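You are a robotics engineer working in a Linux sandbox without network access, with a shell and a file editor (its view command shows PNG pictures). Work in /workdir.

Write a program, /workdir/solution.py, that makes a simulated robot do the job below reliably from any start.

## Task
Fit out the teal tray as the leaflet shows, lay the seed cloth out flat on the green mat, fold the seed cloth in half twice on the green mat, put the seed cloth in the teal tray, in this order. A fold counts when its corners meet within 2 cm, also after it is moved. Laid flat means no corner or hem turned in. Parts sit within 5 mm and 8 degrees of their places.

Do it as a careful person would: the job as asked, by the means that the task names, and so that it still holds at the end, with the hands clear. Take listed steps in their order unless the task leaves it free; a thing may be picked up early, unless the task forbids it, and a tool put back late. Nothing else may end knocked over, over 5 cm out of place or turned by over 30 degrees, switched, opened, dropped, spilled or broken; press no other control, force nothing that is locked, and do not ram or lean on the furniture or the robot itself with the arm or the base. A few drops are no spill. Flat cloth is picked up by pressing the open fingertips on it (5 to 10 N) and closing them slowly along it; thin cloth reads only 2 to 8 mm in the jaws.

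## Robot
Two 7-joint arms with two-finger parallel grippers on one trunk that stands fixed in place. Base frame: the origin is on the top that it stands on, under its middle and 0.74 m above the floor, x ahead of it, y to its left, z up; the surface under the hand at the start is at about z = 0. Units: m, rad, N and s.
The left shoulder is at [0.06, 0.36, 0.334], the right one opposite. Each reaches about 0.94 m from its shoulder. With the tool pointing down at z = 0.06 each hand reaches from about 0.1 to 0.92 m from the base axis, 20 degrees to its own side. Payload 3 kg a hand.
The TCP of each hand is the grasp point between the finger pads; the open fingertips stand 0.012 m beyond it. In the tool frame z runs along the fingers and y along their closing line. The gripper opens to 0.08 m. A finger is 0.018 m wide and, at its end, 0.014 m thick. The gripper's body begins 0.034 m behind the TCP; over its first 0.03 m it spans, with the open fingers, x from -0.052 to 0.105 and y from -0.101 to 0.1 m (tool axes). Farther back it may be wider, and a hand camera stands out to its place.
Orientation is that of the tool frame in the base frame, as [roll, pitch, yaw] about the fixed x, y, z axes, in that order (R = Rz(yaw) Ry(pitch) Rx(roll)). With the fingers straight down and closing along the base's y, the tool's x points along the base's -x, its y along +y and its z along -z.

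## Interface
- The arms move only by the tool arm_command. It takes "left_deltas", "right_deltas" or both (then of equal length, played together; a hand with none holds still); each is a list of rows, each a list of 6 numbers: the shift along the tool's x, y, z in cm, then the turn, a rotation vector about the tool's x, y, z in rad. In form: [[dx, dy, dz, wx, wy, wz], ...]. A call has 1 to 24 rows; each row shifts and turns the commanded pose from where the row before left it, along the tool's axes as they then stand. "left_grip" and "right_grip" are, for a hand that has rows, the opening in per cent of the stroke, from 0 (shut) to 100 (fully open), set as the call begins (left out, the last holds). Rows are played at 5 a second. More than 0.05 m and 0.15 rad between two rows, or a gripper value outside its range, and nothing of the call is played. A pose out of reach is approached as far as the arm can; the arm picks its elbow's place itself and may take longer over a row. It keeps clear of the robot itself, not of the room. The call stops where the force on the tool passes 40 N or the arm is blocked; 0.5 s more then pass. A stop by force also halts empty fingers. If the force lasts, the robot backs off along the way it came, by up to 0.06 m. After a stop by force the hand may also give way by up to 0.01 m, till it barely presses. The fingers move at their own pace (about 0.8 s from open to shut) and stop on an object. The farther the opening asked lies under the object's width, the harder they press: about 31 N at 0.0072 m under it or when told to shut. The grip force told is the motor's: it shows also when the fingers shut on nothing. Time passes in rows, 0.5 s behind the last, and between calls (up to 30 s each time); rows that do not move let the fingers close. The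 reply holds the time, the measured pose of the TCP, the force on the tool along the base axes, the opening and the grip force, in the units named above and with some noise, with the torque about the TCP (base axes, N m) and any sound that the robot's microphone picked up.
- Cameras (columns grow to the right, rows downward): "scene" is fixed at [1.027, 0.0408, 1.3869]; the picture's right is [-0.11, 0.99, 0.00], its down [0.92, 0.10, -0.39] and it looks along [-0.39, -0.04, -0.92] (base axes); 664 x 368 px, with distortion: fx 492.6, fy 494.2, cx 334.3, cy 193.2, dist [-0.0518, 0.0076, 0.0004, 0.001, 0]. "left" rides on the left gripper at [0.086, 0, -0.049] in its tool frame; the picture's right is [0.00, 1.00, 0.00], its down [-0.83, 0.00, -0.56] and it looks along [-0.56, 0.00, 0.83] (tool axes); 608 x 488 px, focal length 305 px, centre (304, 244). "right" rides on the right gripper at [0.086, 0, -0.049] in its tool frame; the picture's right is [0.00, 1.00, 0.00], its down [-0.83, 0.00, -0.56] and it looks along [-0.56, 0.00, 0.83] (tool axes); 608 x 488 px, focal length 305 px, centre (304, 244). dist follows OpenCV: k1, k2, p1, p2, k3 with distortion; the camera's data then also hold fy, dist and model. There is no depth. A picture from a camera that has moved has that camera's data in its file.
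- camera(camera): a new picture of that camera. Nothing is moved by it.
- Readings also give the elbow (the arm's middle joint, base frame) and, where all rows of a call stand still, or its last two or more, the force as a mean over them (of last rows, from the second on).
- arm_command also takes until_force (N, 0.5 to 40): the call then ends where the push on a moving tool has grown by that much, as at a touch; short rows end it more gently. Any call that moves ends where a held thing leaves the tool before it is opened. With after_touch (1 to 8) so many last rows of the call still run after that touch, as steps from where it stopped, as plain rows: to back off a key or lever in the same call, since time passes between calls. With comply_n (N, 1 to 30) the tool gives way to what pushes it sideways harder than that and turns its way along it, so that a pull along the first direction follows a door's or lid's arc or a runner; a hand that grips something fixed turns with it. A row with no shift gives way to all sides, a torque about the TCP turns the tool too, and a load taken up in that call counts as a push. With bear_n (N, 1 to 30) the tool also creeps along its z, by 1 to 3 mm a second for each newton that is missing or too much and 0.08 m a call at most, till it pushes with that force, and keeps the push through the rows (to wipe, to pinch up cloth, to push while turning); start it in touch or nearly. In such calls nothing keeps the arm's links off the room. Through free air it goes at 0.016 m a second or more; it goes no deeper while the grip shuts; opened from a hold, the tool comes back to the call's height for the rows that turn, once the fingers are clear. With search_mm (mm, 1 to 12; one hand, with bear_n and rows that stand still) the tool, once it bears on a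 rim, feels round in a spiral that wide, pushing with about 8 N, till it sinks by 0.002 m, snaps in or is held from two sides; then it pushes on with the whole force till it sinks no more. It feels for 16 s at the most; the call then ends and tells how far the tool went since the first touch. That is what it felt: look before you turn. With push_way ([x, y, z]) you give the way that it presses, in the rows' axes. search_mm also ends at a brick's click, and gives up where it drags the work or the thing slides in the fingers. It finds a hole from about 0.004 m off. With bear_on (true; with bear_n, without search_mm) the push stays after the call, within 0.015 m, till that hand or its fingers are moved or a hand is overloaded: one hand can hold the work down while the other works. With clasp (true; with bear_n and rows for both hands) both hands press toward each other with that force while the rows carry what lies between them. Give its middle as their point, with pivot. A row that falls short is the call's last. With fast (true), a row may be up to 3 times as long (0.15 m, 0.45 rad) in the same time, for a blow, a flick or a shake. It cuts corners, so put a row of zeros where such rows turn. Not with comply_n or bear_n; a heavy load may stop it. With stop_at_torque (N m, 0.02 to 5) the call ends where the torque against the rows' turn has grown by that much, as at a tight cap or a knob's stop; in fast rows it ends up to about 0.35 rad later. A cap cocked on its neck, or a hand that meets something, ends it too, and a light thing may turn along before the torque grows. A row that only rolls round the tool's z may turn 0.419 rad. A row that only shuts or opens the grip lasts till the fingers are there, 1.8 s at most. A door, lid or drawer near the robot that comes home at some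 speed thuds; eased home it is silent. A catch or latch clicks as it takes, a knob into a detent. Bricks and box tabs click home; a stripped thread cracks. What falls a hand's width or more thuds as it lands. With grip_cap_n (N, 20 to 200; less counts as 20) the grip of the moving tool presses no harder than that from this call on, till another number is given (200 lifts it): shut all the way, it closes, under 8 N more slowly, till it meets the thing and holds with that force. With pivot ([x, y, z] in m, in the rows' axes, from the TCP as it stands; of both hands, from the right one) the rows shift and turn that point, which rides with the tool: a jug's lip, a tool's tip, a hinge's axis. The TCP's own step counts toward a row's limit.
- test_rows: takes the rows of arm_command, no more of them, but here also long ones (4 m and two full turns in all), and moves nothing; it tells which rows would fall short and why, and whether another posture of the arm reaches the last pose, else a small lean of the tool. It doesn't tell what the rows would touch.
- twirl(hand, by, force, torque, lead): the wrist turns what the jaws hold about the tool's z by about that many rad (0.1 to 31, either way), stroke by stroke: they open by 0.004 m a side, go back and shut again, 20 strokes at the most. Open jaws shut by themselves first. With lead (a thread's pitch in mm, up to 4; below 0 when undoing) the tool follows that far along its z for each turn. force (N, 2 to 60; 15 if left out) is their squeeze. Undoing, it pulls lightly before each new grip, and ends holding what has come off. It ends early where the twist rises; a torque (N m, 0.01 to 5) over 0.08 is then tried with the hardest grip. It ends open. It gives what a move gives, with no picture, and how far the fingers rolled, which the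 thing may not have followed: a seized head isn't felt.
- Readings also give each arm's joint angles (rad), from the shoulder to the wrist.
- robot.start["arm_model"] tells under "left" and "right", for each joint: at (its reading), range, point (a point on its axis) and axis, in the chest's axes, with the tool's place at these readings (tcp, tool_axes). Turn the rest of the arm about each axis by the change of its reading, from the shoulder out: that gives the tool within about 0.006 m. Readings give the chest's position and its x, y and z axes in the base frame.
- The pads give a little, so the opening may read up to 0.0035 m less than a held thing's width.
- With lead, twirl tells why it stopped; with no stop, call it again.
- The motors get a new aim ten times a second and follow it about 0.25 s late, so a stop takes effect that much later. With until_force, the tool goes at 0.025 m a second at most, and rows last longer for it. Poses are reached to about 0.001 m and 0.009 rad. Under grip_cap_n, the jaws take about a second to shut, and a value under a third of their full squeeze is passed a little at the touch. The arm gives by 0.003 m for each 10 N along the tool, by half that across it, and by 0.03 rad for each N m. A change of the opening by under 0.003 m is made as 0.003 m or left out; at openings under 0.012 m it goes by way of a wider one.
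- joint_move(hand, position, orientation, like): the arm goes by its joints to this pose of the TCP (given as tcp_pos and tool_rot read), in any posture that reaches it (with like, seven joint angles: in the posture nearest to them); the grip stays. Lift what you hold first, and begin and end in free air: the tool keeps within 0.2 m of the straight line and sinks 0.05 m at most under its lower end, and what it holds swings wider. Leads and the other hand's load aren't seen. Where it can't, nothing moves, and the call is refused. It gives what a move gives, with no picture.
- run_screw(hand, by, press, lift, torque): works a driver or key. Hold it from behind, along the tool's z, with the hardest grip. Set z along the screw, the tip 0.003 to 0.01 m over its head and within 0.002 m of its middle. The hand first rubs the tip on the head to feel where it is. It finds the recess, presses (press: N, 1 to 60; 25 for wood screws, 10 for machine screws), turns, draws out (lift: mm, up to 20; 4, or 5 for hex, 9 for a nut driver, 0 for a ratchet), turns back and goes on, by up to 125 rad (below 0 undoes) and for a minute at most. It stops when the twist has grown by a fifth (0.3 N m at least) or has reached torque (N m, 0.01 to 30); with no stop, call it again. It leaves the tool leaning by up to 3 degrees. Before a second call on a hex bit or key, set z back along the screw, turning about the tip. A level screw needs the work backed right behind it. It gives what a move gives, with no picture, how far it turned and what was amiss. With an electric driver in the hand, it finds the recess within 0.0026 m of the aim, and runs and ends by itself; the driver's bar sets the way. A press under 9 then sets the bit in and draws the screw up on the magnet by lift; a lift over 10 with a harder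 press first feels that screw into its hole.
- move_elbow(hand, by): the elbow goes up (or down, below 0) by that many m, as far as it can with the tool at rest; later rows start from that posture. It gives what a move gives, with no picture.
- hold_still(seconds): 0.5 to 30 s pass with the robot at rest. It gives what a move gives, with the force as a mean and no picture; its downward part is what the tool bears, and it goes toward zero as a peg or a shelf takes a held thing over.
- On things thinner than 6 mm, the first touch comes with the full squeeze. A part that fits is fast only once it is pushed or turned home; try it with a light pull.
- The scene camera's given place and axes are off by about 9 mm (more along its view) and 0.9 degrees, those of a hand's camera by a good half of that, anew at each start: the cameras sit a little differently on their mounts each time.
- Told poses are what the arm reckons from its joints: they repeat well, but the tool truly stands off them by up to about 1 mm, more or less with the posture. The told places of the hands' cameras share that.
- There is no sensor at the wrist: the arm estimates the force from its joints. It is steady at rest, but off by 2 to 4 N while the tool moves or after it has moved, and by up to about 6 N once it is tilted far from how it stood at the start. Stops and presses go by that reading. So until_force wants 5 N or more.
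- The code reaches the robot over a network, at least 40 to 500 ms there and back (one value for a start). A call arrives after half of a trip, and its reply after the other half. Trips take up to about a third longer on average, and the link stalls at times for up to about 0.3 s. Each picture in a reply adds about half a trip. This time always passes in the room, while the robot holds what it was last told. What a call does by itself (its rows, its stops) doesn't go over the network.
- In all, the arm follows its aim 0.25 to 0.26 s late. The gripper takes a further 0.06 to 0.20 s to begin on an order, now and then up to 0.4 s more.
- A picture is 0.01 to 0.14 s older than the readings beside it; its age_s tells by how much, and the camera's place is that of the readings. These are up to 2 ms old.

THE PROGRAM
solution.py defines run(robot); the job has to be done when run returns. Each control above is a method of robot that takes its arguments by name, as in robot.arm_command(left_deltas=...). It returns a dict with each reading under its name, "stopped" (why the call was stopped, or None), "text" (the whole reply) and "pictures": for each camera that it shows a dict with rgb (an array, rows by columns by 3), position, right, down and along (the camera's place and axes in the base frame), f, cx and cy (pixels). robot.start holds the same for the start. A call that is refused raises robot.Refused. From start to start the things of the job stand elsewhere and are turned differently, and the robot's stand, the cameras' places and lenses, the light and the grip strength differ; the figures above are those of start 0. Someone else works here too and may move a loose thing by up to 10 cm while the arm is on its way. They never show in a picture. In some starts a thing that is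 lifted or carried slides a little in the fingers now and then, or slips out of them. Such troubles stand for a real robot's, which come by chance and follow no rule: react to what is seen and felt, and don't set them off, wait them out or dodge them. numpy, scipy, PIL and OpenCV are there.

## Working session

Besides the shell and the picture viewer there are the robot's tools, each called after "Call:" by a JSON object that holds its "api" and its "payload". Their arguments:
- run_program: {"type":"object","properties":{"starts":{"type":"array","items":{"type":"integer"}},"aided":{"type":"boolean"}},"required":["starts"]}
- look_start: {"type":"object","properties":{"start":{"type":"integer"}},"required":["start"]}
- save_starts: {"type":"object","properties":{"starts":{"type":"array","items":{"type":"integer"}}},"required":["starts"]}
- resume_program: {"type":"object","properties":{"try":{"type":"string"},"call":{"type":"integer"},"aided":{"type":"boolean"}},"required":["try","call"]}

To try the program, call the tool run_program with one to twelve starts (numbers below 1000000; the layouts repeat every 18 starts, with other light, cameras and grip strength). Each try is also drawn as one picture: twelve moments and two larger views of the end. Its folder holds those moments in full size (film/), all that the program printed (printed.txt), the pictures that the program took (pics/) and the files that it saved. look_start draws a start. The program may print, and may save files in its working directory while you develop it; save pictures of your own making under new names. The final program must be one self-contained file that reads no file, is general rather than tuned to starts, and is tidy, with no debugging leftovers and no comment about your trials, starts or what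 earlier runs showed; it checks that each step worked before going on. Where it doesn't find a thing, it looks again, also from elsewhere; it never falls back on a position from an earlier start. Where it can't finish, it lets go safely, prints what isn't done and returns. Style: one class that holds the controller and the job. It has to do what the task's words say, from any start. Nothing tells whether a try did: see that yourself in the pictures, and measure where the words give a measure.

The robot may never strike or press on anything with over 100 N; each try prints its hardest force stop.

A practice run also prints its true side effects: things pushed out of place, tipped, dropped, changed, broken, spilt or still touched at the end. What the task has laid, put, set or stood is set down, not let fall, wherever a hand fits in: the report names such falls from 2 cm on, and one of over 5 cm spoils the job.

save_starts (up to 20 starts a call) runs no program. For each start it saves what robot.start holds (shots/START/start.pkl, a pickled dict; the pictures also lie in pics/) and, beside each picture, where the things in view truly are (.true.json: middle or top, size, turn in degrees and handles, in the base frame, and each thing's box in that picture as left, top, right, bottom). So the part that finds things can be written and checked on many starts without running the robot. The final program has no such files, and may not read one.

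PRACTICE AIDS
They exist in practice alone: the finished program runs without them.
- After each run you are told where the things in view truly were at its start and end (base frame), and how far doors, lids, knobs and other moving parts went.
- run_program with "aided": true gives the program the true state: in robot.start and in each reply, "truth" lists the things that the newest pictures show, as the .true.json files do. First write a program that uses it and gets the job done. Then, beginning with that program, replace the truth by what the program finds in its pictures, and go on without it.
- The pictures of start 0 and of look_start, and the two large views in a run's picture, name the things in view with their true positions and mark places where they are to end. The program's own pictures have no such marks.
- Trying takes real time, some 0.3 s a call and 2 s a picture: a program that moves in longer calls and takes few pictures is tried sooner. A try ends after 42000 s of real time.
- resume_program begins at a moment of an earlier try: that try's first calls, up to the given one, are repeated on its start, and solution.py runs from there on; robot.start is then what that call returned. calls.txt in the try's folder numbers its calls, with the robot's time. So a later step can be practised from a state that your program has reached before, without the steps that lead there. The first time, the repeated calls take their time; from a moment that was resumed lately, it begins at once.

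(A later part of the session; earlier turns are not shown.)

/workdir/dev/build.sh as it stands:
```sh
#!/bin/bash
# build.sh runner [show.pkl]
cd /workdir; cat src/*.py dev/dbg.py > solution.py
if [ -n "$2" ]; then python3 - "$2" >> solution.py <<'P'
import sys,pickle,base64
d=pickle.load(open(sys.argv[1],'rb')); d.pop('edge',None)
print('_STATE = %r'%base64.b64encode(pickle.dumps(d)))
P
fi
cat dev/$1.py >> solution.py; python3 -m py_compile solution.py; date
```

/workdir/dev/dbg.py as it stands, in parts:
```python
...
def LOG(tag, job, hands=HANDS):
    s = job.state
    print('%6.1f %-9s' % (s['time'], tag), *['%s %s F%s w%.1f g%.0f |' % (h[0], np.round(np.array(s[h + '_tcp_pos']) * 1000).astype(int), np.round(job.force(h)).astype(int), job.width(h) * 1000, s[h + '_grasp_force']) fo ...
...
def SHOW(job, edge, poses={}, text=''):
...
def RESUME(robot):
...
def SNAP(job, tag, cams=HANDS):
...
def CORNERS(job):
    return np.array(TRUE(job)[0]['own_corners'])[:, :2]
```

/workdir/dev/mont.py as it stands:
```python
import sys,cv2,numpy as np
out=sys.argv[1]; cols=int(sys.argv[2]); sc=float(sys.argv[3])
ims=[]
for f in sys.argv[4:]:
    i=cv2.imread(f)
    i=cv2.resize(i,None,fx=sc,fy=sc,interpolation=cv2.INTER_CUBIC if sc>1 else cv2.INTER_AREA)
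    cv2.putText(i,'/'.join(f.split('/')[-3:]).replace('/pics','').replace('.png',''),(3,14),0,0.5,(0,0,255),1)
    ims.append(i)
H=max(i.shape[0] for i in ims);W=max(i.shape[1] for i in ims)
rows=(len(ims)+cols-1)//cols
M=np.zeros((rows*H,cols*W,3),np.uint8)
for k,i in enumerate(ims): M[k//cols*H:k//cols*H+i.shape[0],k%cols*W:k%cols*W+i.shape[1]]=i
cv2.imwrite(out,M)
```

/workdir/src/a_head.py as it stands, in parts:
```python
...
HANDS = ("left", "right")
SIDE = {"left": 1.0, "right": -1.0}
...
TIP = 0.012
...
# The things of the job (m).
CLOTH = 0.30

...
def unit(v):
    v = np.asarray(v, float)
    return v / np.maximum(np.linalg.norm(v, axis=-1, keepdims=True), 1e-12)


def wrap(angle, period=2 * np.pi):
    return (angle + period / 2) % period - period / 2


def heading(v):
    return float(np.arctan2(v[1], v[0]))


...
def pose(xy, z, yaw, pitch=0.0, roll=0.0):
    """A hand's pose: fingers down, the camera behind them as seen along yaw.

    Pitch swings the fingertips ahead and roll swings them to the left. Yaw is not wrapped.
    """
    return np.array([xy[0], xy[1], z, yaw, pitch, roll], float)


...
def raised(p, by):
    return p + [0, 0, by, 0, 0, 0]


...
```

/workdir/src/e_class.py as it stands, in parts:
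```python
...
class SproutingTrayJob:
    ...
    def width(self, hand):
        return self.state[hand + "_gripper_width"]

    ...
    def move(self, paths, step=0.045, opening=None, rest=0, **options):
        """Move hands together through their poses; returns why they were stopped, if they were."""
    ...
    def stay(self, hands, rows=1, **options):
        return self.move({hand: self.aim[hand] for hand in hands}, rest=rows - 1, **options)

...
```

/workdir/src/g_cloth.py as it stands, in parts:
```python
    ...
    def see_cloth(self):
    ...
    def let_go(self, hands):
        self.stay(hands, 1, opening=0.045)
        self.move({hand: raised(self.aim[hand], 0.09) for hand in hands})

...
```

```bash
cd /workdir && cat > dev/x1.py <<'E'

def run(robot):
    job = RESUME(robot)
    # sgn, closing along the held hem?, a (along closing), b (across), opening
    for rep, (sgn, along, a, b, opening) in enumerate([(-1, 1, 0.028, 0.012, 0.04), (1, 1, 0.014, 0.012, 0.045), (-1, 0, 0.012, 0.015, 0.045), (1, 1, 0.028, 0.012, 0.04), (-1, 1, 0.014, 0.012, 0.045), (1, 0, 0.012, 0.015, 0.045)]):
        c = CORNERS(job); mid = c.mean(0)
        two = c[np.argsort(-sgn * c[:, 0])[:2]]; two = two[np.argsort(-two[:, 1])]
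        e = unit(two[0] - two[1]); n = np.array([e[1], -e[0]]) * -sgn
        poses = {}
        for h, p in zip(HANDS, two):
            if along:
                yaw = heading(n); yaw = -SIDE[h] * np.pi + wrap(yaw - np.pi, np.pi)
                poses[h] = pose(p - SIDE[h] * a * e + b * n, 0.014, yaw)
            else:
                poses[h] = pose(p - SIDE[h] * b * e + a * n, 0.014, heading(-SIDE[h] * e))
        job.move({h: [raised(p, 0.16), raised(p, 0.006)] for h, p in poses.items()}, opening=opening)
        job.move(poses); job.stay(poses, 3, bear_n=8); LOG('pressed', job); SNAP(job, 'pressed')
        job.stay(poses, 1, opening=0.0, bear_n=8); LOG('pinch', job)
        job.move({h: raised(job.aim[h], 0.05) for h in poses}, opening=0.0); LOG('lifted', job); SNAP(job, 'lifted')
        if min(job.width(h) for h in HANDS) < 0.0005:
            job.move(poses); job.let_go(HANDS); SHOW(job, job.see_cloth()); continue
        m = job.mat[:2]; span = 0.3 - 2 * (a if along else b)
        yaw = {h: np.round(poses[h][3] / (np.pi / 2)) * np.pi / 2 for h in HANDS}
        P = lambda h, a, z: pose(m + [a, SIDE[h] * span / 2], z, yaw[h])
        job.move({h: [P(h, 0.0, 0.22), P(h, -sgn * 0.17, 0.31)] for h in HANDS}, rest=3); LOG('up', job); SNAP(job, 'up', ['scene'])
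        job.move({h: [P(h, sgn * (-0.17 + 0.31 * np.sin(t)), 0.015 + 0.285 * np.cos(t)) for t in np.linspace(0.15, np.pi / 2, 12)] for h in HANDS}); LOG('laid', job)
        SNAP(job, 'laid')
        job.stay(HANDS, 1, opening=opening + 0.005); SNAP(job, 'open')
        job.move({h: raised(job.aim[h], 0.09) for h in HANDS})
        SHOW(job, job.see_cloth())
E
dev/build.sh x1 runs/007_start4/show_03.pkl
```

```text
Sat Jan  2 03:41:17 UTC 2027
```

Call:
{"api": "resume_program", "payload": {"try": "007_start4", "call": 38, "aided": true}}

```text
start 4: the program ran to its end; ended at 248 s after 109 calls; force stops 5, the hardest at 56 N; side effects: none; picture: runs/009_start4/film.png
truly, at the start (base frame, m): teal tray middle [0.522, 0.372, 0.016], turned 94.0 degrees; bamboo lath middle [0.356, -0.233, 0.006], turned 4.0 degrees; bamboo lath middle [0.56, -0.287, 0.022], turned 90.0 degrees; bamboo lath middle [0.56, -0.233, 0.022], turned 90.0 degrees; bamboo lath middle [0.577, -0.146, 0.012], turned 175.0 degrees; white seed label middle [0.391, -0.23, 0.049], turned 90.0 degrees; seed cloth middle [0.447, 0.104, 0.026], its own corners [[0.55, 0.122, 0.013], [0.466, 0.117, 0.001], [0.357, 0.12, 0.001], [0.464, 0.063, 0.04]], 15% lying open; green mat top [0.51, 0.055, 0.0], turned 90.0 degrees; teal tray top [0.528, 0.372, 0.016], turned 94.0 degrees; parts board middle [0.53, -0.26, 0.014], turned 90.0 degrees
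truly, at the end (base frame, m): teal tray middle [0.522, 0.372, 0.016], turned 94.0 degrees; bamboo lath middle [0.356, -0.233, 0.006], turned 4.0 degrees; bamboo lath middle [0.56, -0.287, 0.022], turned 90.0 degrees; bamboo lath middle [0.56, -0.233, 0.022], turned 90.0 degrees; bamboo lath middle [0.577, -0.146, 0.012], turned 175.0 degrees; white seed label middle [0.391, -0.23, 0.049], turned 90.0 degrees; seed cloth middle [0.595, 0.073, 0.006], its own corners [[0.432, -0.049, 0.001], [0.662, -0.087, 0.011], [0.659, 0.218, 0.031], [0.528, 0.236, 0.001]], 66% lying open; green mat top [0.51, 0.055, 0.0], turned 90.0 degrees; teal tray top [0.528, 0.372, 0.016], turned 94.0 degrees; parts board middle [0.53, -0.26, 0.014], turned 90.0 degrees; leaflet middle [0.176, 0.078, 0.133], turned 85.0 degrees
```

```bash
cd /workdir && R=$(ls -d runs/* | tail -1) && echo $R && grep -v snap $R/log.txt | cut -c1-130; python3 dev/mont.py v/a.png 5 0.5 $R/snap_*.png; python3 dev/mont.py v/b.png 3 0.9 $R/show_*.png
```

```text
runs/009_start4
  82.2 pressed   l [494 186  14] F[-2 -1  6] w40.1 g0 | r [468 -74  14] F[-1  0  6] w39.8 g0 |  rt20
  89.4 pinch     l [495 185  14] F[-3 -5  8] w3.1 g4 | r [469 -73  14] F[-1  0  8] w2.6 g5 |  rt52
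  90.8 lifted    l [493 186  60] F[-2  1  0] w1.4 g37 | r [468 -74  61] F[0 0 3] w0.0 g29 | stopped in row 2 (right hand): the hel
   corners [[436, -93, 2], [619, -99, 3], [657, 206, 1], [473, 217, 1]] 0.74 0.023
show 1  area 0.82 open 0.74
 109.4 pressed   l [644 193  14] F[-3 -1  6] w44.4 g0 | r [609 -84  14] F[ 0 -1  7] w44.9 g0 |  rt107
 112.7 pinch     l [644 192  14] F[-3 -4  8] w0.0 g29 | r [609 -82  15] F[2 4 8] w1.4 g37 |  rt124
 114.0 lifted    l [644 193  60] F[-1  0  0] w0.0 g29 | r [608 -84  62] F[2 0 0] w1.4 g37 |  rt132
   corners [[438, -95, 2], [620, -107, 11], [667, 176, 3], [481, 211, 1]] 0.71 0.029
show 2  area 0.80 open 0.71
 131.0 pressed   l [491 194  14] F[-2 -1  7] w44.4 g0 | r [452 -82  14] F[ 0 -1  6] w44.9 g0 |  rt181
 138.3 pinch     l [492 194  14] F[-1 -1  8] w4.3 g4 | r [452 -82  14] F[ 1 -1  8] w2.4 g37 |  rt211
 139.6 lifted    l [491 195  61] F[-2 -1 -2] w2.4 g37 | r [452 -82  61] F[2 1 1] w2.4 g37 |  rt216
 144.3 up        l [681 192 306] F[-1  0  0] w2.4 g37 | r [680 -80 307] F[-1  0  1] w2.4 g37 |  rt233
 148.8 laid      l [368 191  14] F[-1 -1 -1] w2.4 g37 | r [370 -80  16] F[1 1 4] w2.4 g37 | stopped in row 13 (right hand): the fo
   corners [[359, -98, 2], [604, -98, 2], [603, 212, 13], [369, 208, 2]] 0.78 0.028
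show 3  area 0.85 open 0.78
 166.4 pressed   l [592 184  14] F[-2  0  5] w39.8 g0 | r [593 -70  14] F[0 0 7] w39.8 g0 |  rt290
 173.6 pinch     l [593 181  14] F[-2 -6  8] w3.1 g8 | r [593 -66  14] F[1 6 8] w2.9 g10 |  rt313
 175.0 lifted    l [590 180  60] F[-2 -7  1] w3.1 g6 | r [592 -66  60] F[1 6 2] w2.6 g8 |  rt318
 179.7 up        l [340 176 308] F[-2 -5  1] w2.9 g7 | r [341 -68 308] F[0 5 2] w2.4 g8 |  rt334
 184.2 laid      l [648 176  16] F[-1 -2  1] w2.9 g6 | r [648 -66  15] F[1 2 2] w2.4 g7 | stopped in row 13 (right hand): the forc
   corners [[424, -101, 1], [665, -89, 2], [669, 198, 1], [428, 213, 1]] 0.76 0.035
show 4  area 0.83 open 0.76
 201.9 pressed   l [440 199  13] F[-3  1  7] w44.9 g0 | r [437 -88  14] F[-1  2  6] w44.4 g0 |  rt385
 205.1 pinch     l [440 198  14] F[-6  0 24] w2.4 g36 | r [437 -86  14] F[0 5 6] w0.0 g25 |  rt398
 206.5 lifted    l [439 199  61] F[-1  0  0] w2.4 g37 | r [436 -89  60] F[2 1 2] w0.0 g25 |  rt403
   corners [[394, -65, 1], [670, -84, 2], [656, 209, 1], [428, 227, 3]] 0.79 0.021
show 5  area 0.86 open 0.79
 223.7 pressed   l [646 194  15] F[-1 -1  7] w45.1 g1 | r [659 -70  14] F[0 0 7] w45.1 g1 |  rt440
 227.0 pinch     l [646 193  22] F[-4  0 12] w2.6 g37 | r [658 -70  14] F[1 0 8] w2.9 g37 |  rt456
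 228.3 lifted    l [645 194  65] F[-1  1 -2] w2.4 g37 | r [658 -71  60] F[1 2 2] w2.9 g37 |  rt462
 233.2 up        l [339 189 303] F[-1  1  0] w2.4 g37 | r [338 -79 305] F[-1  1  1] w2.9 g38 |  rt487
 237.7 laid      l [652 193  23] F[-2  0  8] w2.6 g37 | r [650 -82  19] F[1 2 1] w2.9 g37 | stopped in row 13 (left hand): the for
   corners [[432, -49, 1], [662, -87, 11], [659, 218, 31], [528, 236, 1]] 0.66 0.036
show 6  area 0.73 open 0.66
```

View /workdir/v/a.png

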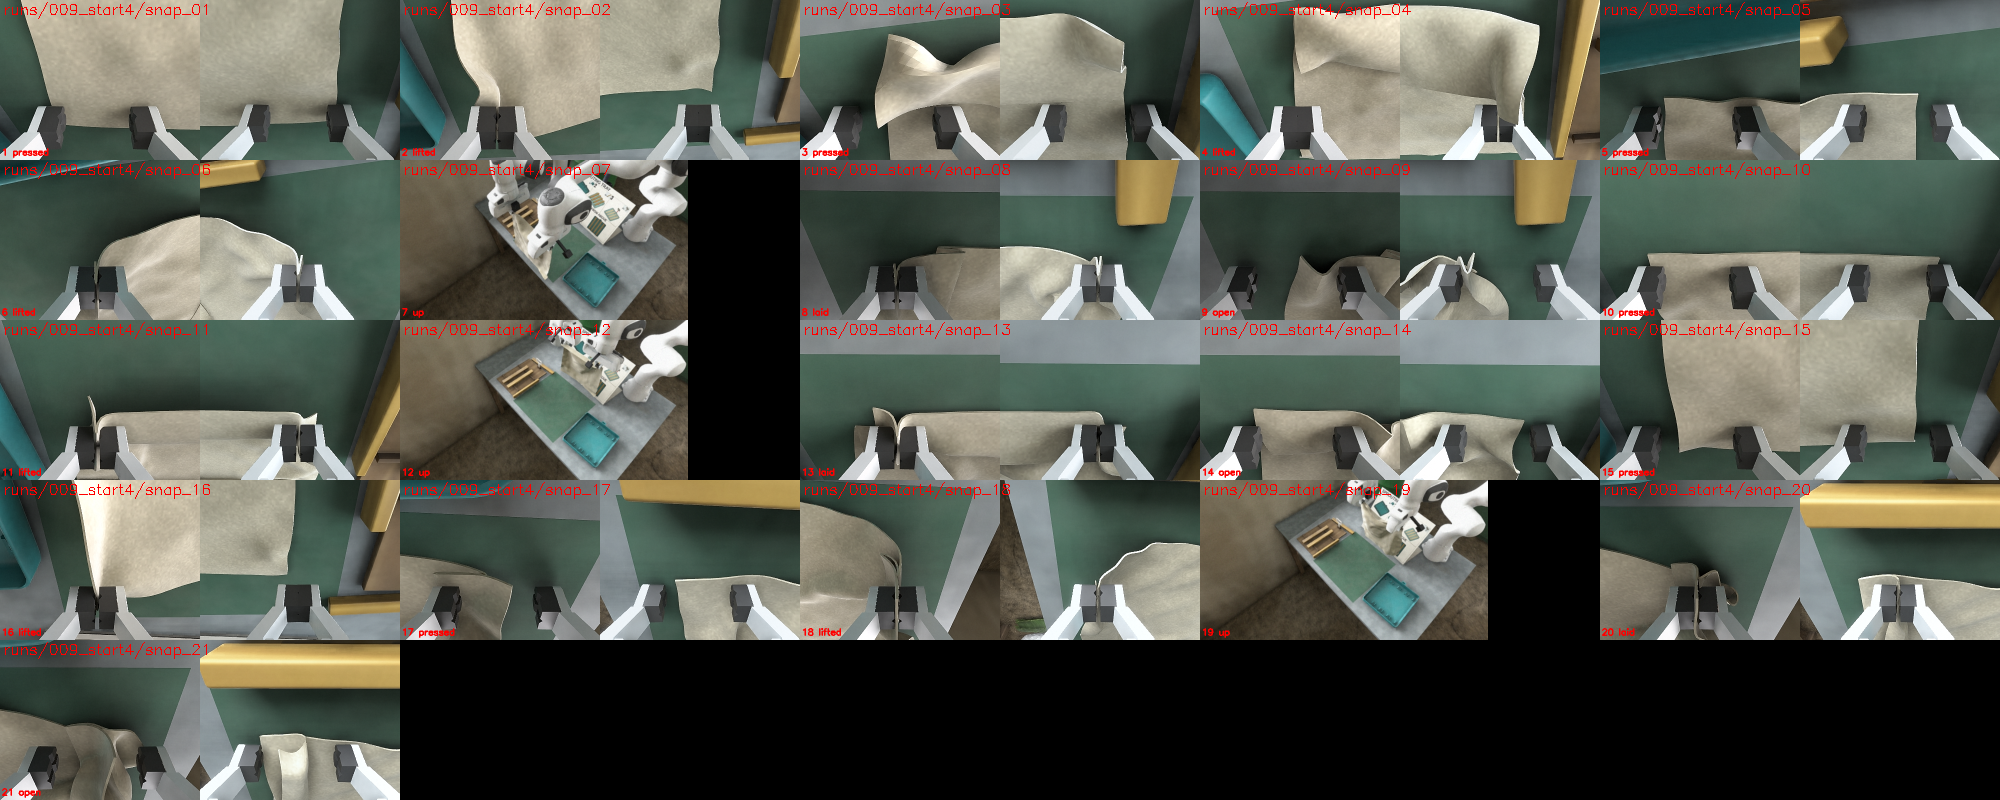

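View /workdir/v/b.png

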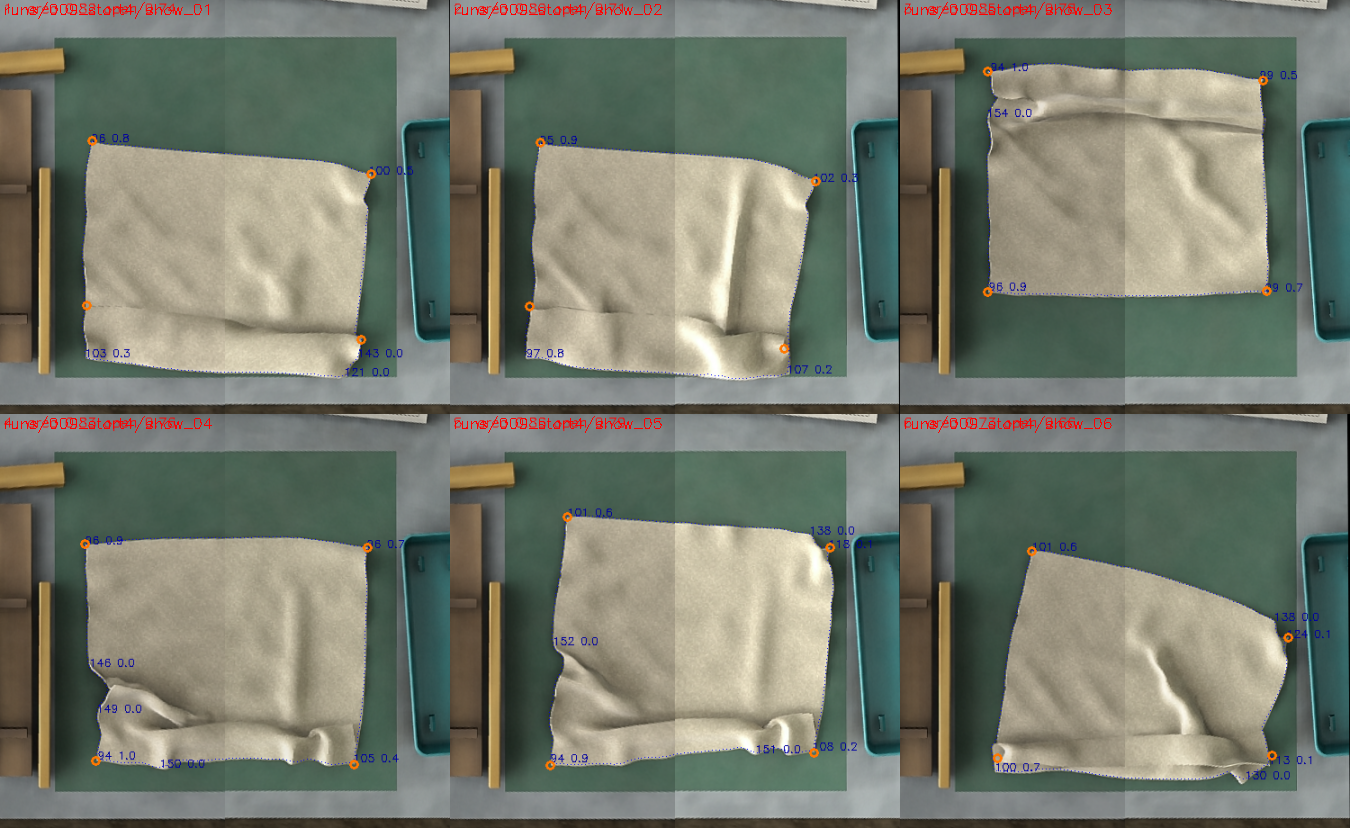

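```bash
cd /workdir && grep -n camera runs/009_start4/calls.txt | sed -n 1,40p | tr '\n' ' '; cat > dev/x1.py <<'E'

def run(robot):
    job = RESUME(robot)
    for rep, (sgn, a, b, opening, force) in enumerate([(-1, 0.03, 0.018, 0.04, 8), (1, 0.028, 0.014, 0.032, 8), (-1, 0.024, 0.014, 0.028, 8), (1, 0.03, 0.018, 0.04, 6)]):
        c = CORNERS(job); mid = c.mean(0)
        two = c[np.argsort(-sgn * c[:, 0])[:2]]; two = two[np.argsort(-two[:, 1])]
        e = unit(two[0] - two[1]); n = np.array([e[1], -e[0]]) * -sgn
        poses = {}
        for h, p in zip(HANDS, two):
            yaw = heading(n); yaw = -SIDE[h] * np.pi + wrap(yaw - np.pi, np.pi)
            poses[h] = pose(p - SIDE[h] * a * e + b * n, 0.015, yaw)
        job.move({h: [raised(p, 0.16), raised(p, 0.01)] for h, p in poses.items()}, opening=opening)
        job.move(poses); job.stay(poses, 3, bear_n=force); LOG('pressed', job)
        job.move({h: job.aim[h] - [*(SIDE[h] * e * opening / 2), 0, 0, 0, 0] for h in HANDS}, step=0.01, bear_n=force); LOG('slack', job); SNAP(job, 'slack')
        job.stay(poses, 1, opening=0.0, bear_n=force); LOG('pinch', job)
        job.move({h: raised(job.aim[h], 0.05) for h in poses}, opening=0.0); LOG('lifted', job); SNAP(job, 'lifted')
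        if min(job.width(h) for h in HANDS) < 0.0005:
            job.move({h: raised(job.aim[h], -0.04) for h in poses}); job.let_go(HANDS); SHOW(job, job.see_cloth()); continue
        m = job.mat[:2]; span = 0.31 - 2 * a - opening
        P = lambda h, a, z: pose(m + [a, SIDE[h] * span / 2], z, -SIDE[h] * np.pi)
        job.move({h: [P(h, 0.0, 0.22), P(h, -sgn * 0.17, 0.32)] for h in HANDS}, rest=3); LOG('up', job)
        job.move({h: [P(h, sgn * 0.03, 0.10), P(h, sgn * 0.10, 0.035)] for h in HANDS}, step=0.035)
        job.move({h: [P(h, sgn * 0.14, 0.02)] for h in HANDS}, step=0.01); LOG('laid', job)
        job.stay(HANDS, 3, bear_n=5); LOG('down', job)
        job.stay(HANDS, 3, opening=opening, bear_n=5); LOG('open', job); SNAP(job, 'open')
        job.move({h: job.aim[h] + [0, SIDE[h] * (opening / 2 + 0.003), 0, 0, 0, 0] for h in HANDS}, step=0.01, bear_n=4); LOG('spread', job); SNAP(job, 'spread')
        job.move({h: raised(job.aim[h], 0.09) for h in HANDS})
        SHOW(job, job.see_cloth())
E
dev/build.sh x1 runs/007_start4/show_03.pkl
```

```text
2:2 1.8 s camera 3:3 2.4 s camera 5:5 6.7 s camera 6:6 7.4 s camera 8:8 10.8 s camera 9:9 11.4 s camera 11:11 15.1 s camera 12:12 15.8 s camera 24:24 44.6 s camera 25:25 45.3 s camera 37:37 72.6 s camera 38:38 73.3 s camera 43:43 82.6 s camera 44:44 83.3 s camera 47:47 91.3 s camera 48:48 91.9 s camera 53:53 100.9 s camera 54:54 101.6 s camera 58:58 109.9 s camera 59:59 110.5 s camera 62:62 114.5 s camera 63:63 115.2 s camera 68:68 124.4 s camera 69:69 125.0 s camera 73:73 131.4 s camera 74:74 132.1 s camera 77:77 140.1 s camera 78:78 140.7 s camera 80:80 144.7 s camera 82:82 149.2 s camera 83:83 149.9 s camera 85:85 152.9 s camera 86:86 153.6 s camera 89:89 158.3 s camera 90:90 159.0 s camera 94:94 166.8 s camera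 95:95 167.5 s camera 98:98 175.4 s camera 99:99 176.1 s camera 101:101 180.1 s camera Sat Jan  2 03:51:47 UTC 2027
```

Call:
{"api": "resume_program", "payload": {"try": "007_start4", "call": 38, "aided": true}}

```text
start 4: the program ran to its end; ended at 223 s after 89 calls; force stops 0; side effects: none; picture: runs/010_start4/film.png
truly, at the start (base frame, m): teal tray middle [0.522, 0.372, 0.016], turned 94.0 degrees; bamboo lath middle [0.356, -0.233, 0.006], turned 4.0 degrees; bamboo lath middle [0.56, -0.287, 0.022], turned 90.0 degrees; bamboo lath middle [0.56, -0.233, 0.022], turned 90.0 degrees; bamboo lath middle [0.577, -0.146, 0.012], turned 175.0 degrees; white seed label middle [0.391, -0.23, 0.049], turned 90.0 degrees; seed cloth middle [0.447, 0.104, 0.026], its own corners [[0.55, 0.122, 0.013], [0.466, 0.117, 0.001], [0.357, 0.12, 0.001], [0.464, 0.063, 0.04]], 15% lying open; green mat top [0.51, 0.055, 0.0], turned 90.0 degrees; teal tray top [0.528, 0.372, 0.016], turned 94.0 degrees; parts board middle [0.53, -0.26, 0.014], turned 90.0 degrees
truly, at the end (base frame, m): teal tray middle [0.522, 0.372, 0.016], turned 94.0 degrees; bamboo lath middle [0.356, -0.233, 0.006], turned 4.0 degrees; bamboo lath middle [0.56, -0.287, 0.022], turned 90.0 degrees; bamboo lath middle [0.56, -0.233, 0.022], turned 90.0 degrees; bamboo lath middle [0.577, -0.146, 0.012], turned 175.0 degrees; white seed label middle [0.391, -0.23, 0.049], turned 90.0 degrees; seed cloth middle [0.516, 0.052, 0.004], its own corners [[0.377, -0.102, 0.003], [0.665, -0.107, 0.001], [0.668, 0.208, 0.005], [0.366, 0.204, 0.001]], 94% lying open; green mat top [0.51, 0.055, 0.0], turned 90.0 degrees; teal tray top [0.528, 0.372, 0.016], turned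 94.0 degrees; parts board middle [0.53, -0.26, 0.014], turned 90.0 degrees; leaflet middle [0.176, 0.078, 0.133], turned 85.0 degrees
```

```bash
cd /workdir && R=$(ls -d runs/* | tail -1) && echo $R && grep -v snap $R/log.txt | cut -c1-130; python3 dev/mont.py v/a.png 4 0.55 $R/snap_*.png; python3 dev/mont.py v/b.png 4 0.8 $R/show_*.png
```

```text
runs/010_start4
  82.2 pressed   l [501 183  14] F[-2  0  5] w40.1 g0 | r [475 -73  14] F[0 0 7] w40.1 g0 |  rt18
  83.7 slack     l [500 164  14] F[-1  4  6] w39.8 g0 | r [477 -54  14] F[ 1 -3  7] w39.8 g0 |  rt27
  91.0 pinch     l [499 162  14] F[ 0 -2  8] w2.9 g5 | r [477 -52  14] F[ 0 -1  8] w2.6 g8 |  rt70
  92.3 lifted    l [498 163  59] F[-1  0  0] w2.9 g6 | r [476 -53  60] F[ 1 -1  1] w2.6 g8 |  rt80
  97.0 up        l [680 160 315] F[-1 -1  0] w2.9 g4 | r [678 -51 316] F[2 1 0] w2.6 g8 |  rt105
 102.3 laid      l [369 160  16] F[1 0 2] w2.9 g4 | r [369 -50  17] F[1 0 2] w2.6 g7 |  rt135
 103.8 down      l [369 160  14] F[ 0 -1  1] w2.9 g5 | r [370 -50  15] F[1 1 3] w2.6 g7 |  rt143
 105.8 open      l [369 160  14] F[-1 -1  4] w39.8 g0 | r [370 -50  14] F[1 1 3] w39.6 g0 |  rt152
 109.2 spread    l [369 182  14] F[ 1 -4  3] w40.1 g0 | r [370 -73  14] F[0 3 3] w39.8 g0 |  rt169
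   corners [[349, -104, 3], [654, -91, 1], [647, 219, 12], [345, 209, 1]] 0.98 0.015
show 1  area 1.08 open 0.98
 125.6 pressed   l [634 192  14] F[-3  0  6] w32.4 g0 | r [640 -63  14] F[-1  0  8] w31.9 g0 |  rt207
 126.9 slack     l [636 177  14] F[-1  2  7] w32.4 g0 | r [639 -48  14] F[ 2 -4  8] w31.7 g0 |  rt213
 130.5 pinch     l [636 175  14] F[0 0 7] w1.7 g38 | r [639 -47  14] F[0 0 9] w1.7 g37 |  rt231
 131.8 lifted    l [634 176  58] F[-1 -1 -2] w1.7 g37 | r [638 -48  59] F[1 0 2] w1.4 g37 |  rt237
 136.7 up        l [341 168 318] F[-1  0  0] w1.7 g37 | r [340 -55 317] F[1 1 1] w1.4 g37 |  rt260
 142.0 laid      l [648 167  15] F[-3 -1  2] w1.9 g37 | r [649 -56  17] F[ 1 -1  3] w1.7 g37 |  rt295
 143.6 down      l [648 166  14] F[-2  0  3] w1.9 g37 | r [649 -56  16] F[ 1 -1  3] w1.7 g36 |  rt306
 145.5 open      l [648 166  14] F[-1 -2  4] w31.7 g0 | r [649 -56  15] F[1 0 4] w31.4 g0 |  rt319
 148.1 spread    l [648 184  14] F[-3 -2  3] w31.7 g0 | r [649 -74  14] F[0 3 4] w31.7 g0 |  rt337
   corners [[362, -68, 3], [670, -91, 1], [660, 219, 11], [378, 191, 1]] 0.87 0.029
show 2  area 0.96 open 0.87
 163.8 pressed   l [391 167  14] F[-2  1  7] w27.6 g0 | r [378 -47  14] F[ 1 -1  8] w27.6 g0 |  rt392
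 165.1 slack     l [390 160  14] F[-1 19  7] w27.6 g0 | r [378 -40  14] F[  2 -18   7] w27.8 g0 |  rt402
 168.0 pinch     l [390 159  14] F[-1 20 10] w0.0 g29 | r [378 -40  14] F[ -3 -17  12] w1.9 g37 |  rt423
 169.3 lifted    l [389 159  61] F[-1 22  2] w0.0 g29 | r [378 -40  61] F[  0 -22  -1] w1.9 g37 |  rt433
   corners [[357, -44, 1], [651, -96, 1], [672, 216, 4], [360, 192, 1]] 0.88 0.03
show 3  area 0.96 open 0.88
 187.3 pressed   l [652 187  14] F[-1  0  4] w40.1 g0 | r [636 -62  14] F[ 0 -2  3] w40.1 g0 |  rt498
 188.6 slack     l [652 168  14] F[-1  3  5] w40.1 g0 | r [637 -43  14] F[ 0 -3  7] w40.1 g0 |  rt507
 195.8 pinch     l [651 167  14] F[-2  0  6] w2.9 g7 | r [637 -42  14] F[-1  2  6] w2.9 g6 |  rt554
 197.2 lifted    l [650 168  60] F[-2 -2  0] w2.9 g6 | r [636 -42  61] F[1 0 2] w2.9 g6 |  rt564
 202.1 up        l [340 160 317] F[-2  0 -1] w2.9 g6 | r [341 -48 318] F[-1  0  1] w2.9 g7 |  rt600
 207.3 laid      l [649 161  16] F[-2 -1  0] w2.9 g7 | r [648 -50  18] F[ 0 -1  3] w2.9 g6 |  rt638
 208.9 down      l [648 160  14] F[-1  0  2] w2.9 g6 | r [649 -50  15] F[ 0 -1  3] w2.9 g6 |  rt649
 211.0 open      l [648 160  14] F[-1  1  4] w39.6 g0 | r [649 -50  14] F[ 0 -1  2] w39.8 g0 |  rt666
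 214.1 spread    l [648 182  14] F[-2 -4  4] w39.8 g0 | r [649 -72  14] F[2 2 3] w40.1 g0 |  rt684
   corners [[377, -102, 3], [665, -107, 1], [668, 208, 5], [366, 204, 1]] 0.94 0.03
show 4  area 1.01 open 0.94
```

View /workdir/v/a.png

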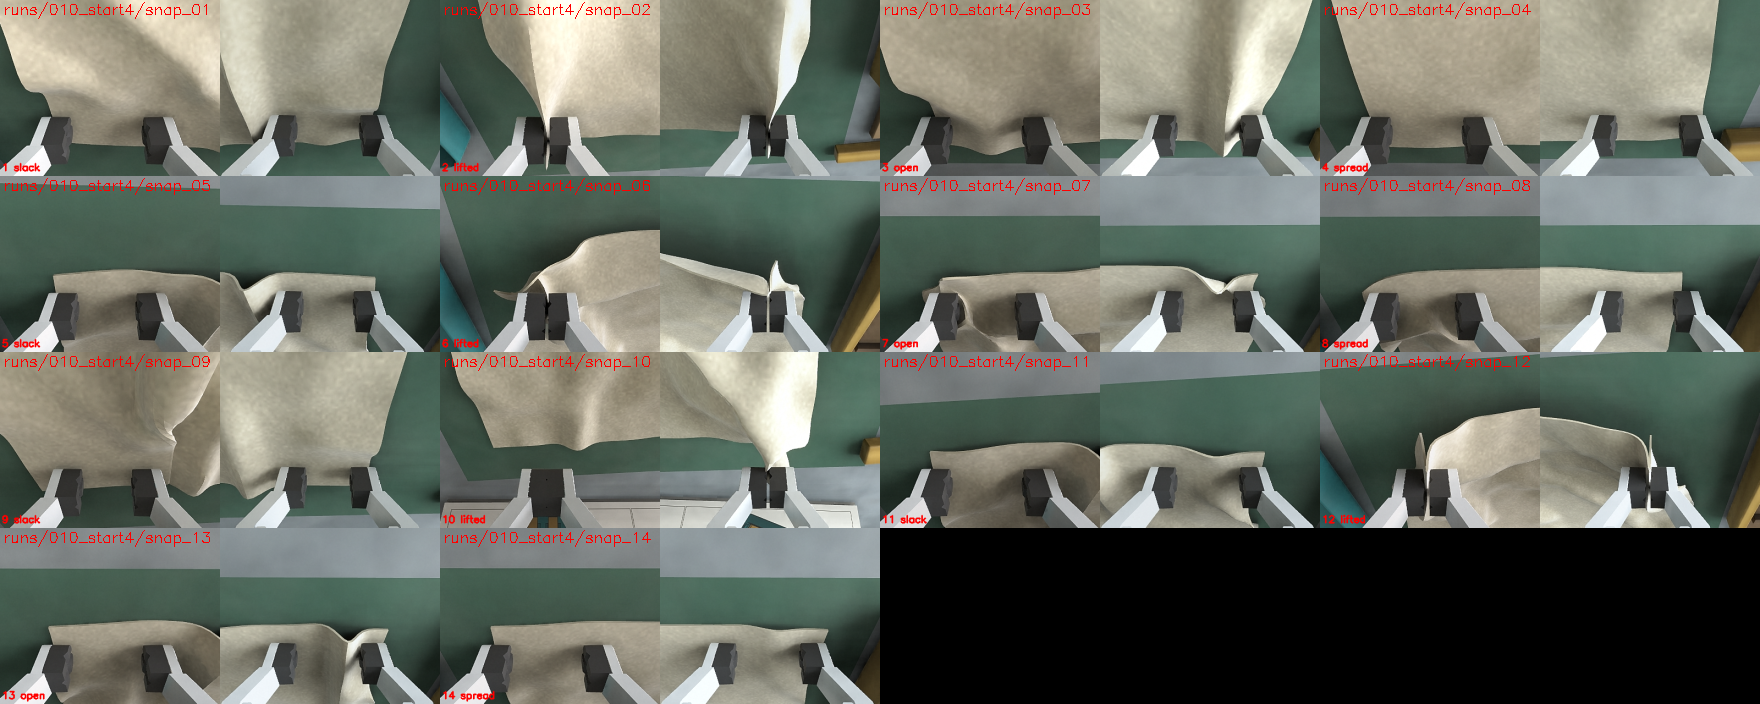

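View /workdir/v/b.png

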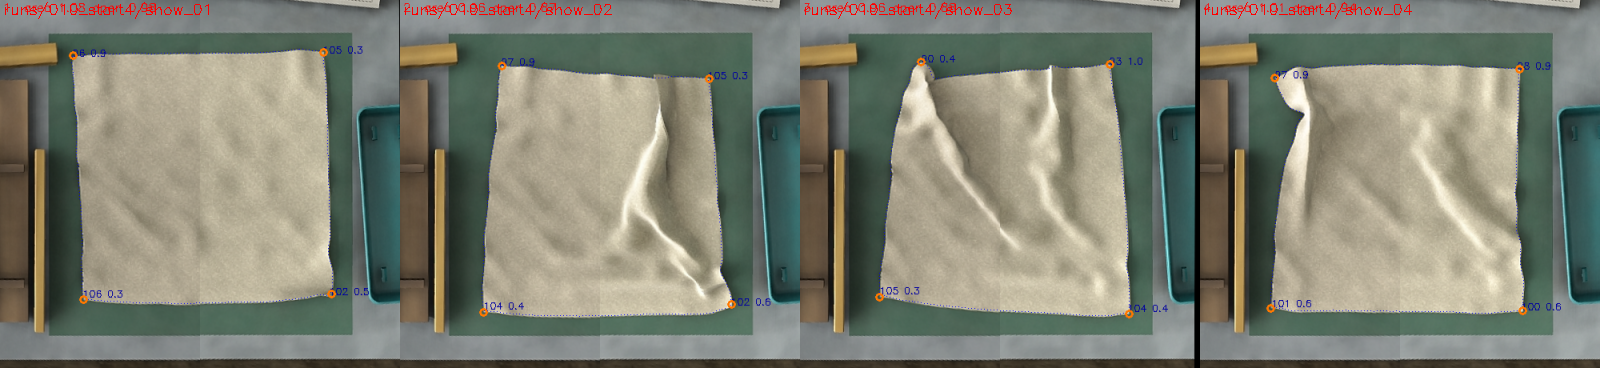

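```bash
cd /workdir && sed -i 's/^CLOTH = 0.30/CLOTH = 0.313/' src/a_head.py; grep -n camera runs/010_start4/calls.txt | sed -n 13,24p | tr '\n' ' '; cat > dev/x2.py <<'E'

def fold(job, points, yaws, d, length, depth, opening, snap):
    hands = list(points)
    P = lambda h, s, z: pose(points[h] + s * d, z, yaws[h])
    a = depth - opening / 2
    job.move({h: [P(h, a, 0.17), P(h, a, 0.025)] for h in hands}, opening=opening)
    job.move({h: P(h, a, 0.016) for h in hands}); job.stay(hands, 3, bear_n=8); LOG('pressed', job)
    job.stay(hands, 1, opening=0.0, bear_n=8); LOG('pinch', job)
    job.move({h: P(h, depth + 0.03, TIP + 0.03) for h in hands}, opening=0.0, step=0.02); LOG('lifted', job); SNAP(job, 'lifted', snap)
    if min(job.width(h) for h in hands) < 0.0005:
        job.move({h: P(h, a, 0.02) for h in hands}); job.let_go(hands); return False
    job.move({h: P(h, length / 2, TIP + length / 2 - depth - 0.01) for h in hands}, step=0.025); SNAP(job, 'top', snap)
    job.move({h: [P(h, length - depth - 0.03, TIP + 0.03), P(h, length - depth + 0.002, TIP + 0.012)] for h in hands}, step=0.02); LOG('over', job); SNAP(job, 'over', snap)
    job.stay(hands, 1, opening=0.05); SNAP(job, 'open', snap)
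    job.move({h: [raised(job.aim[h], 0.03) + [*(0.012 * d), 0, 0, 0, 0], raised(job.aim[h], 0.1)] for h in hands}, step=0.02)
    SHOW(job, job.see_cloth())
    return True

def run(robot):
    job = RESUME(robot)
    c = CORNERS(job)
    o = np.argsort(-c[:, 0]); far = c[o[:2]]; far = far[np.argsort(-far[:, 1])]; near = c[o[2:]]; near = near[np.argsort(-near[:, 1])]
    e = unit(far[0] - far[1]); d = near.mean(0) - far.mean(0)
    if not fold(job, {h: p - SIDE[h] * 0.02 * e for h, p in zip(HANDS, far)}, {h: heading(-SIDE[h] * e) for h in HANDS}, unit(d), np.linalg.norm(d), 0.034, 0.044, HANDS): return
    c = CORNERS(job); o = np.argsort(c[:, 1]); r, l = c[o[:2]].mean(0), c[o[2:]].mean(0)
    d = l - r; n = unit([d[1], -d[0]])
    job.move({'left': pose(job.mat[:2] + [0, 0.42], 0.3, -np.pi / 2)})
    fold(job, {'right': r + 0.075 * n}, {'right': np.pi + heading(n)}, unit(d), np.linalg.norm(d), 0.034, 0.044, ['right', 'scene'])
E
dev/build.sh x2 runs/010_start4/show_01.pkl
```

```text
44:44 84.1 s camera 45:45 84.8 s camera 48:48 92.8 s camera 49:49 93.4 s camera 55:55 106.2 s camera 56:56 107.4 s camera 58:58 109.7 s camera 59:59 110.3 s camera 62:62 117.5 s camera 63:63 118.1 s camera 68:68 127.4 s camera 69:69 128.1 s camera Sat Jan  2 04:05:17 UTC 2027
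```

Call:
{"api": "resume_program", "payload": {"try": "010_start4", "call": 63, "aided": true}}

```text
start 4: the program ran to its end; ended at 181 s after 42 calls; force stops 0; side effects: none; picture: runs/011_start4/film.png
truly, at the start (base frame, m): teal tray middle [0.522, 0.372, 0.016], turned 94.0 degrees; bamboo lath middle [0.356, -0.233, 0.006], turned 4.0 degrees; bamboo lath middle [0.56, -0.287, 0.022], turned 90.0 degrees; bamboo lath middle [0.56, -0.233, 0.022], turned 90.0 degrees; bamboo lath middle [0.577, -0.146, 0.012], turned 175.0 degrees; white seed label middle [0.391, -0.23, 0.049], turned 90.0 degrees; seed cloth middle [0.447, 0.104, 0.026], its own corners [[0.55, 0.122, 0.013], [0.466, 0.117, 0.001], [0.357, 0.12, 0.001], [0.464, 0.063, 0.04]], 15% lying open; green mat top [0.51, 0.055, 0.0], turned 90.0 degrees; teal tray top [0.528, 0.372, 0.016], turned 94.0 degrees; parts board middle [0.53, -0.26, 0.014], turned 90.0 degrees
truly, at the end (base frame, m): teal tray middle [0.522, 0.372, 0.016], turned 94.0 degrees; bamboo lath middle [0.356, -0.233, 0.006], turned 4.0 degrees; bamboo lath middle [0.56, -0.287, 0.022], turned 90.0 degrees; bamboo lath middle [0.56, -0.233, 0.022], turned 90.0 degrees; bamboo lath middle [0.577, -0.146, 0.012], turned 175.0 degrees; white seed label middle [0.391, -0.23, 0.049], turned 90.0 degrees; seed cloth middle [0.431, 0.132, 0.006], its own corners [[0.37, 0.155, 0.039], [0.38, 0.21, 0.005], [0.363, 0.209, 0.003], [0.36, 0.204, 0.001]], 26% lying open; green mat top [0.51, 0.055, 0.0], turned 90.0 degrees; teal tray top [0.528, 0.372, 0.016], turned 94.0 degrees; parts board middle [0.53, -0.26, 0.014], turned 90.0 degrees; leaflet middle [0.176, 0.078, 0.133], turned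 85.0 degrees
```

```bash
cd /workdir && cat > dev/last.sh <<'E'
#!/bin/bash
cd /workdir; R=$(ls -d runs/* | tail -1); echo $R; grep -v "snap" $R/log.txt | cut -c1-130; tail -3 $R/printed.txt; python3 dev/mont.py v/a.png 3 0.6 $R/snap_*.png; python3 dev/mont.py v/b.png 4 0.9 $R/show_*.png
python3 - <<'P'
import cv2,sys
sys.path.insert(0,'/workdir/dev')
from tools import *
a,b=cv2.imread('/workdir/v/a.png'),cv2.imread('/workdir/v/b.png')
W=max(a.shape[1],b.shape[1]); cv2.imwrite('/workdir/v/c.png',np.vstack([np.pad(i,((0,0),(0,W-i.shape[1]),(0,0))) for i in (a,b)]))
P
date
E
chmod +x dev/last.sh; dev/last.sh
```

```text
runs/011_start4
 125.4 pressed   l [637 198  14] F[-2  0  5] w43.9 g1 | r [642 -72  14] F[0 0 6] w43.9 g1 |  rt263
 127.3 pinch     l [637 197  14] F[-2 -3  9] w1.9 g37 | r [642 -71  14] F[1 0 7] w2.4 g37 |  rt275
 129.2 lifted    l [583 198  38] F[0 1 1] w1.9 g37 | r [589 -74  38] F[ 2  0 -1] w2.4 g37 |  rt285
 137.1 over      l [376 190  20] F[1 0 0] w1.9 g37 | r [381 -83  20] F[0 0 3] w2.4 g37 |  rt339
   corners [[348, -103, 3], [365, -100, 21], [363, 214, 2], [360, 208, 1]] 0.51 0.021
show 1  area 0.51 open 0.51
 158.1 pressed   l [510 476 296] F[-1  0  1] w79.7 g0 | r [432 -92  14] F[ 1 -1  8] w43.4 g0 |  rt420
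 159.9 pinch     l [509 476 296] F[-1  0  1] w79.7 g0 | r [432 -91  14] F[1 1 9] w4.3 g37 |  rt433
 161.4 lifted    l [510 476 296] F[-1  0  2] w79.7 g0 | r [432 -39  39] F[ 2 -1  1] w4.3 g37 |  rt446
 168.8 over      l [510 476 296] F[-2  0  1] w79.7 g0 | r [436 178  21] F[ 1 -1  4] w4.3 g36 |  rt503
   corners [[370, 155, 39], [380, 210, 5], [363, 209, 3], [360, 204, 1]] 0.26 0.039
show 2  area 0.24 open 0.26
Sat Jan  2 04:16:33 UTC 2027
```

View /workdir/v/c.png

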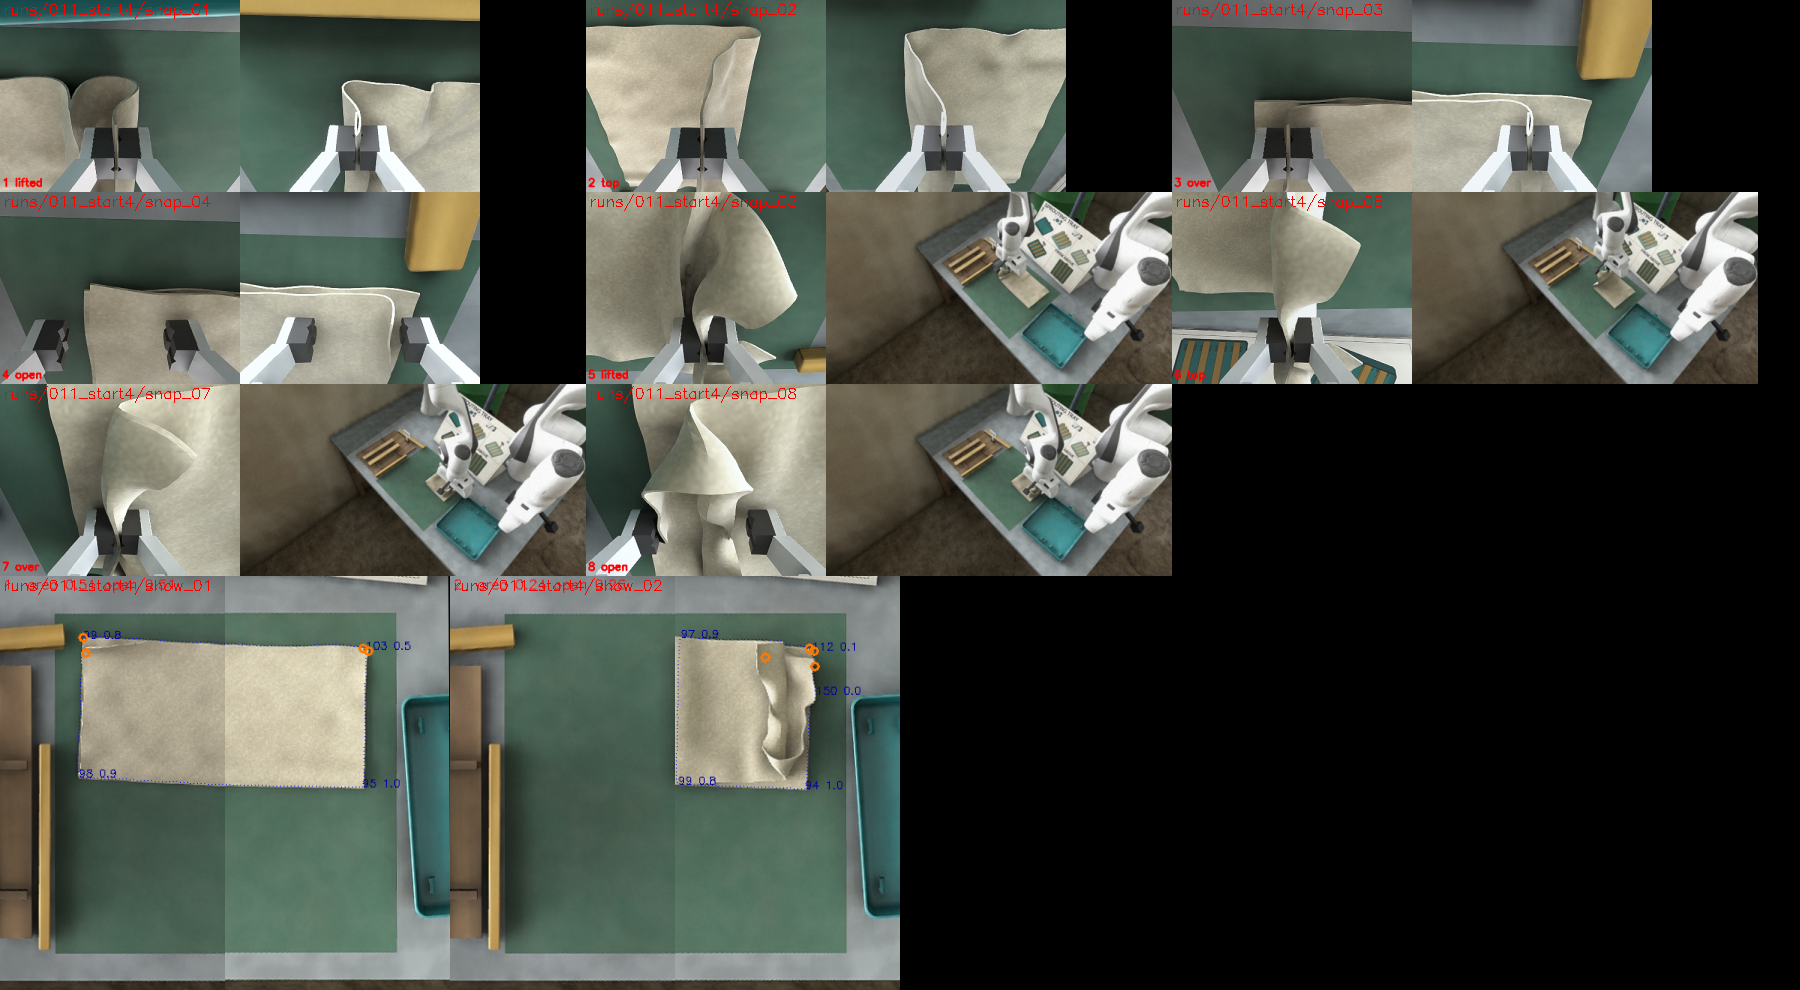

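```bash
cd /workdir && python3 - <<'E'
s=open('dev/x2.py').read()
a=s.index("    job.move({h: P(h, length / 2"); b=s.index("    SHOW(job, job.see_cloth())")
s=s[:a]+'''    job.move({h: [P(h, length / 2, TIP + length / 2 - depth - 0.01), P(h, length - depth - 0.03, TIP + 0.03), P(h, length - depth + 0.002, TIP + low + 0.003)] for h in hands}, step=0.02); LOG('over', job)
    job.stay(hands, 1, opening=0.04); SNAP(job, 'open', snap)
    job.move({h: [P(h, length - depth + 0.012, TIP + low), P(h, length + 0.012, TIP + low)] for h in hands}, step=0.01); SNAP(job, 'swept', snap)
    job.move({h: raised(job.aim[h], 0.1) for h in hands})
'''+s[b:]
s=s.replace("opening, snap):","opening, snap, low):").replace("0.034, 0.044, HANDS)","0.034, 0.044, HANDS, 0.007)").replace("['right', 'scene'])","['right', 'scene'], 0.010)")
s=s.replace("; SNAP(job, 'lifted', snap)","")
open('dev/x2.py','w').write(s)
E
dev/build.sh x2 runs/010_start4/show_01.pkl
```

```text
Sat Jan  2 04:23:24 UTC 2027
```

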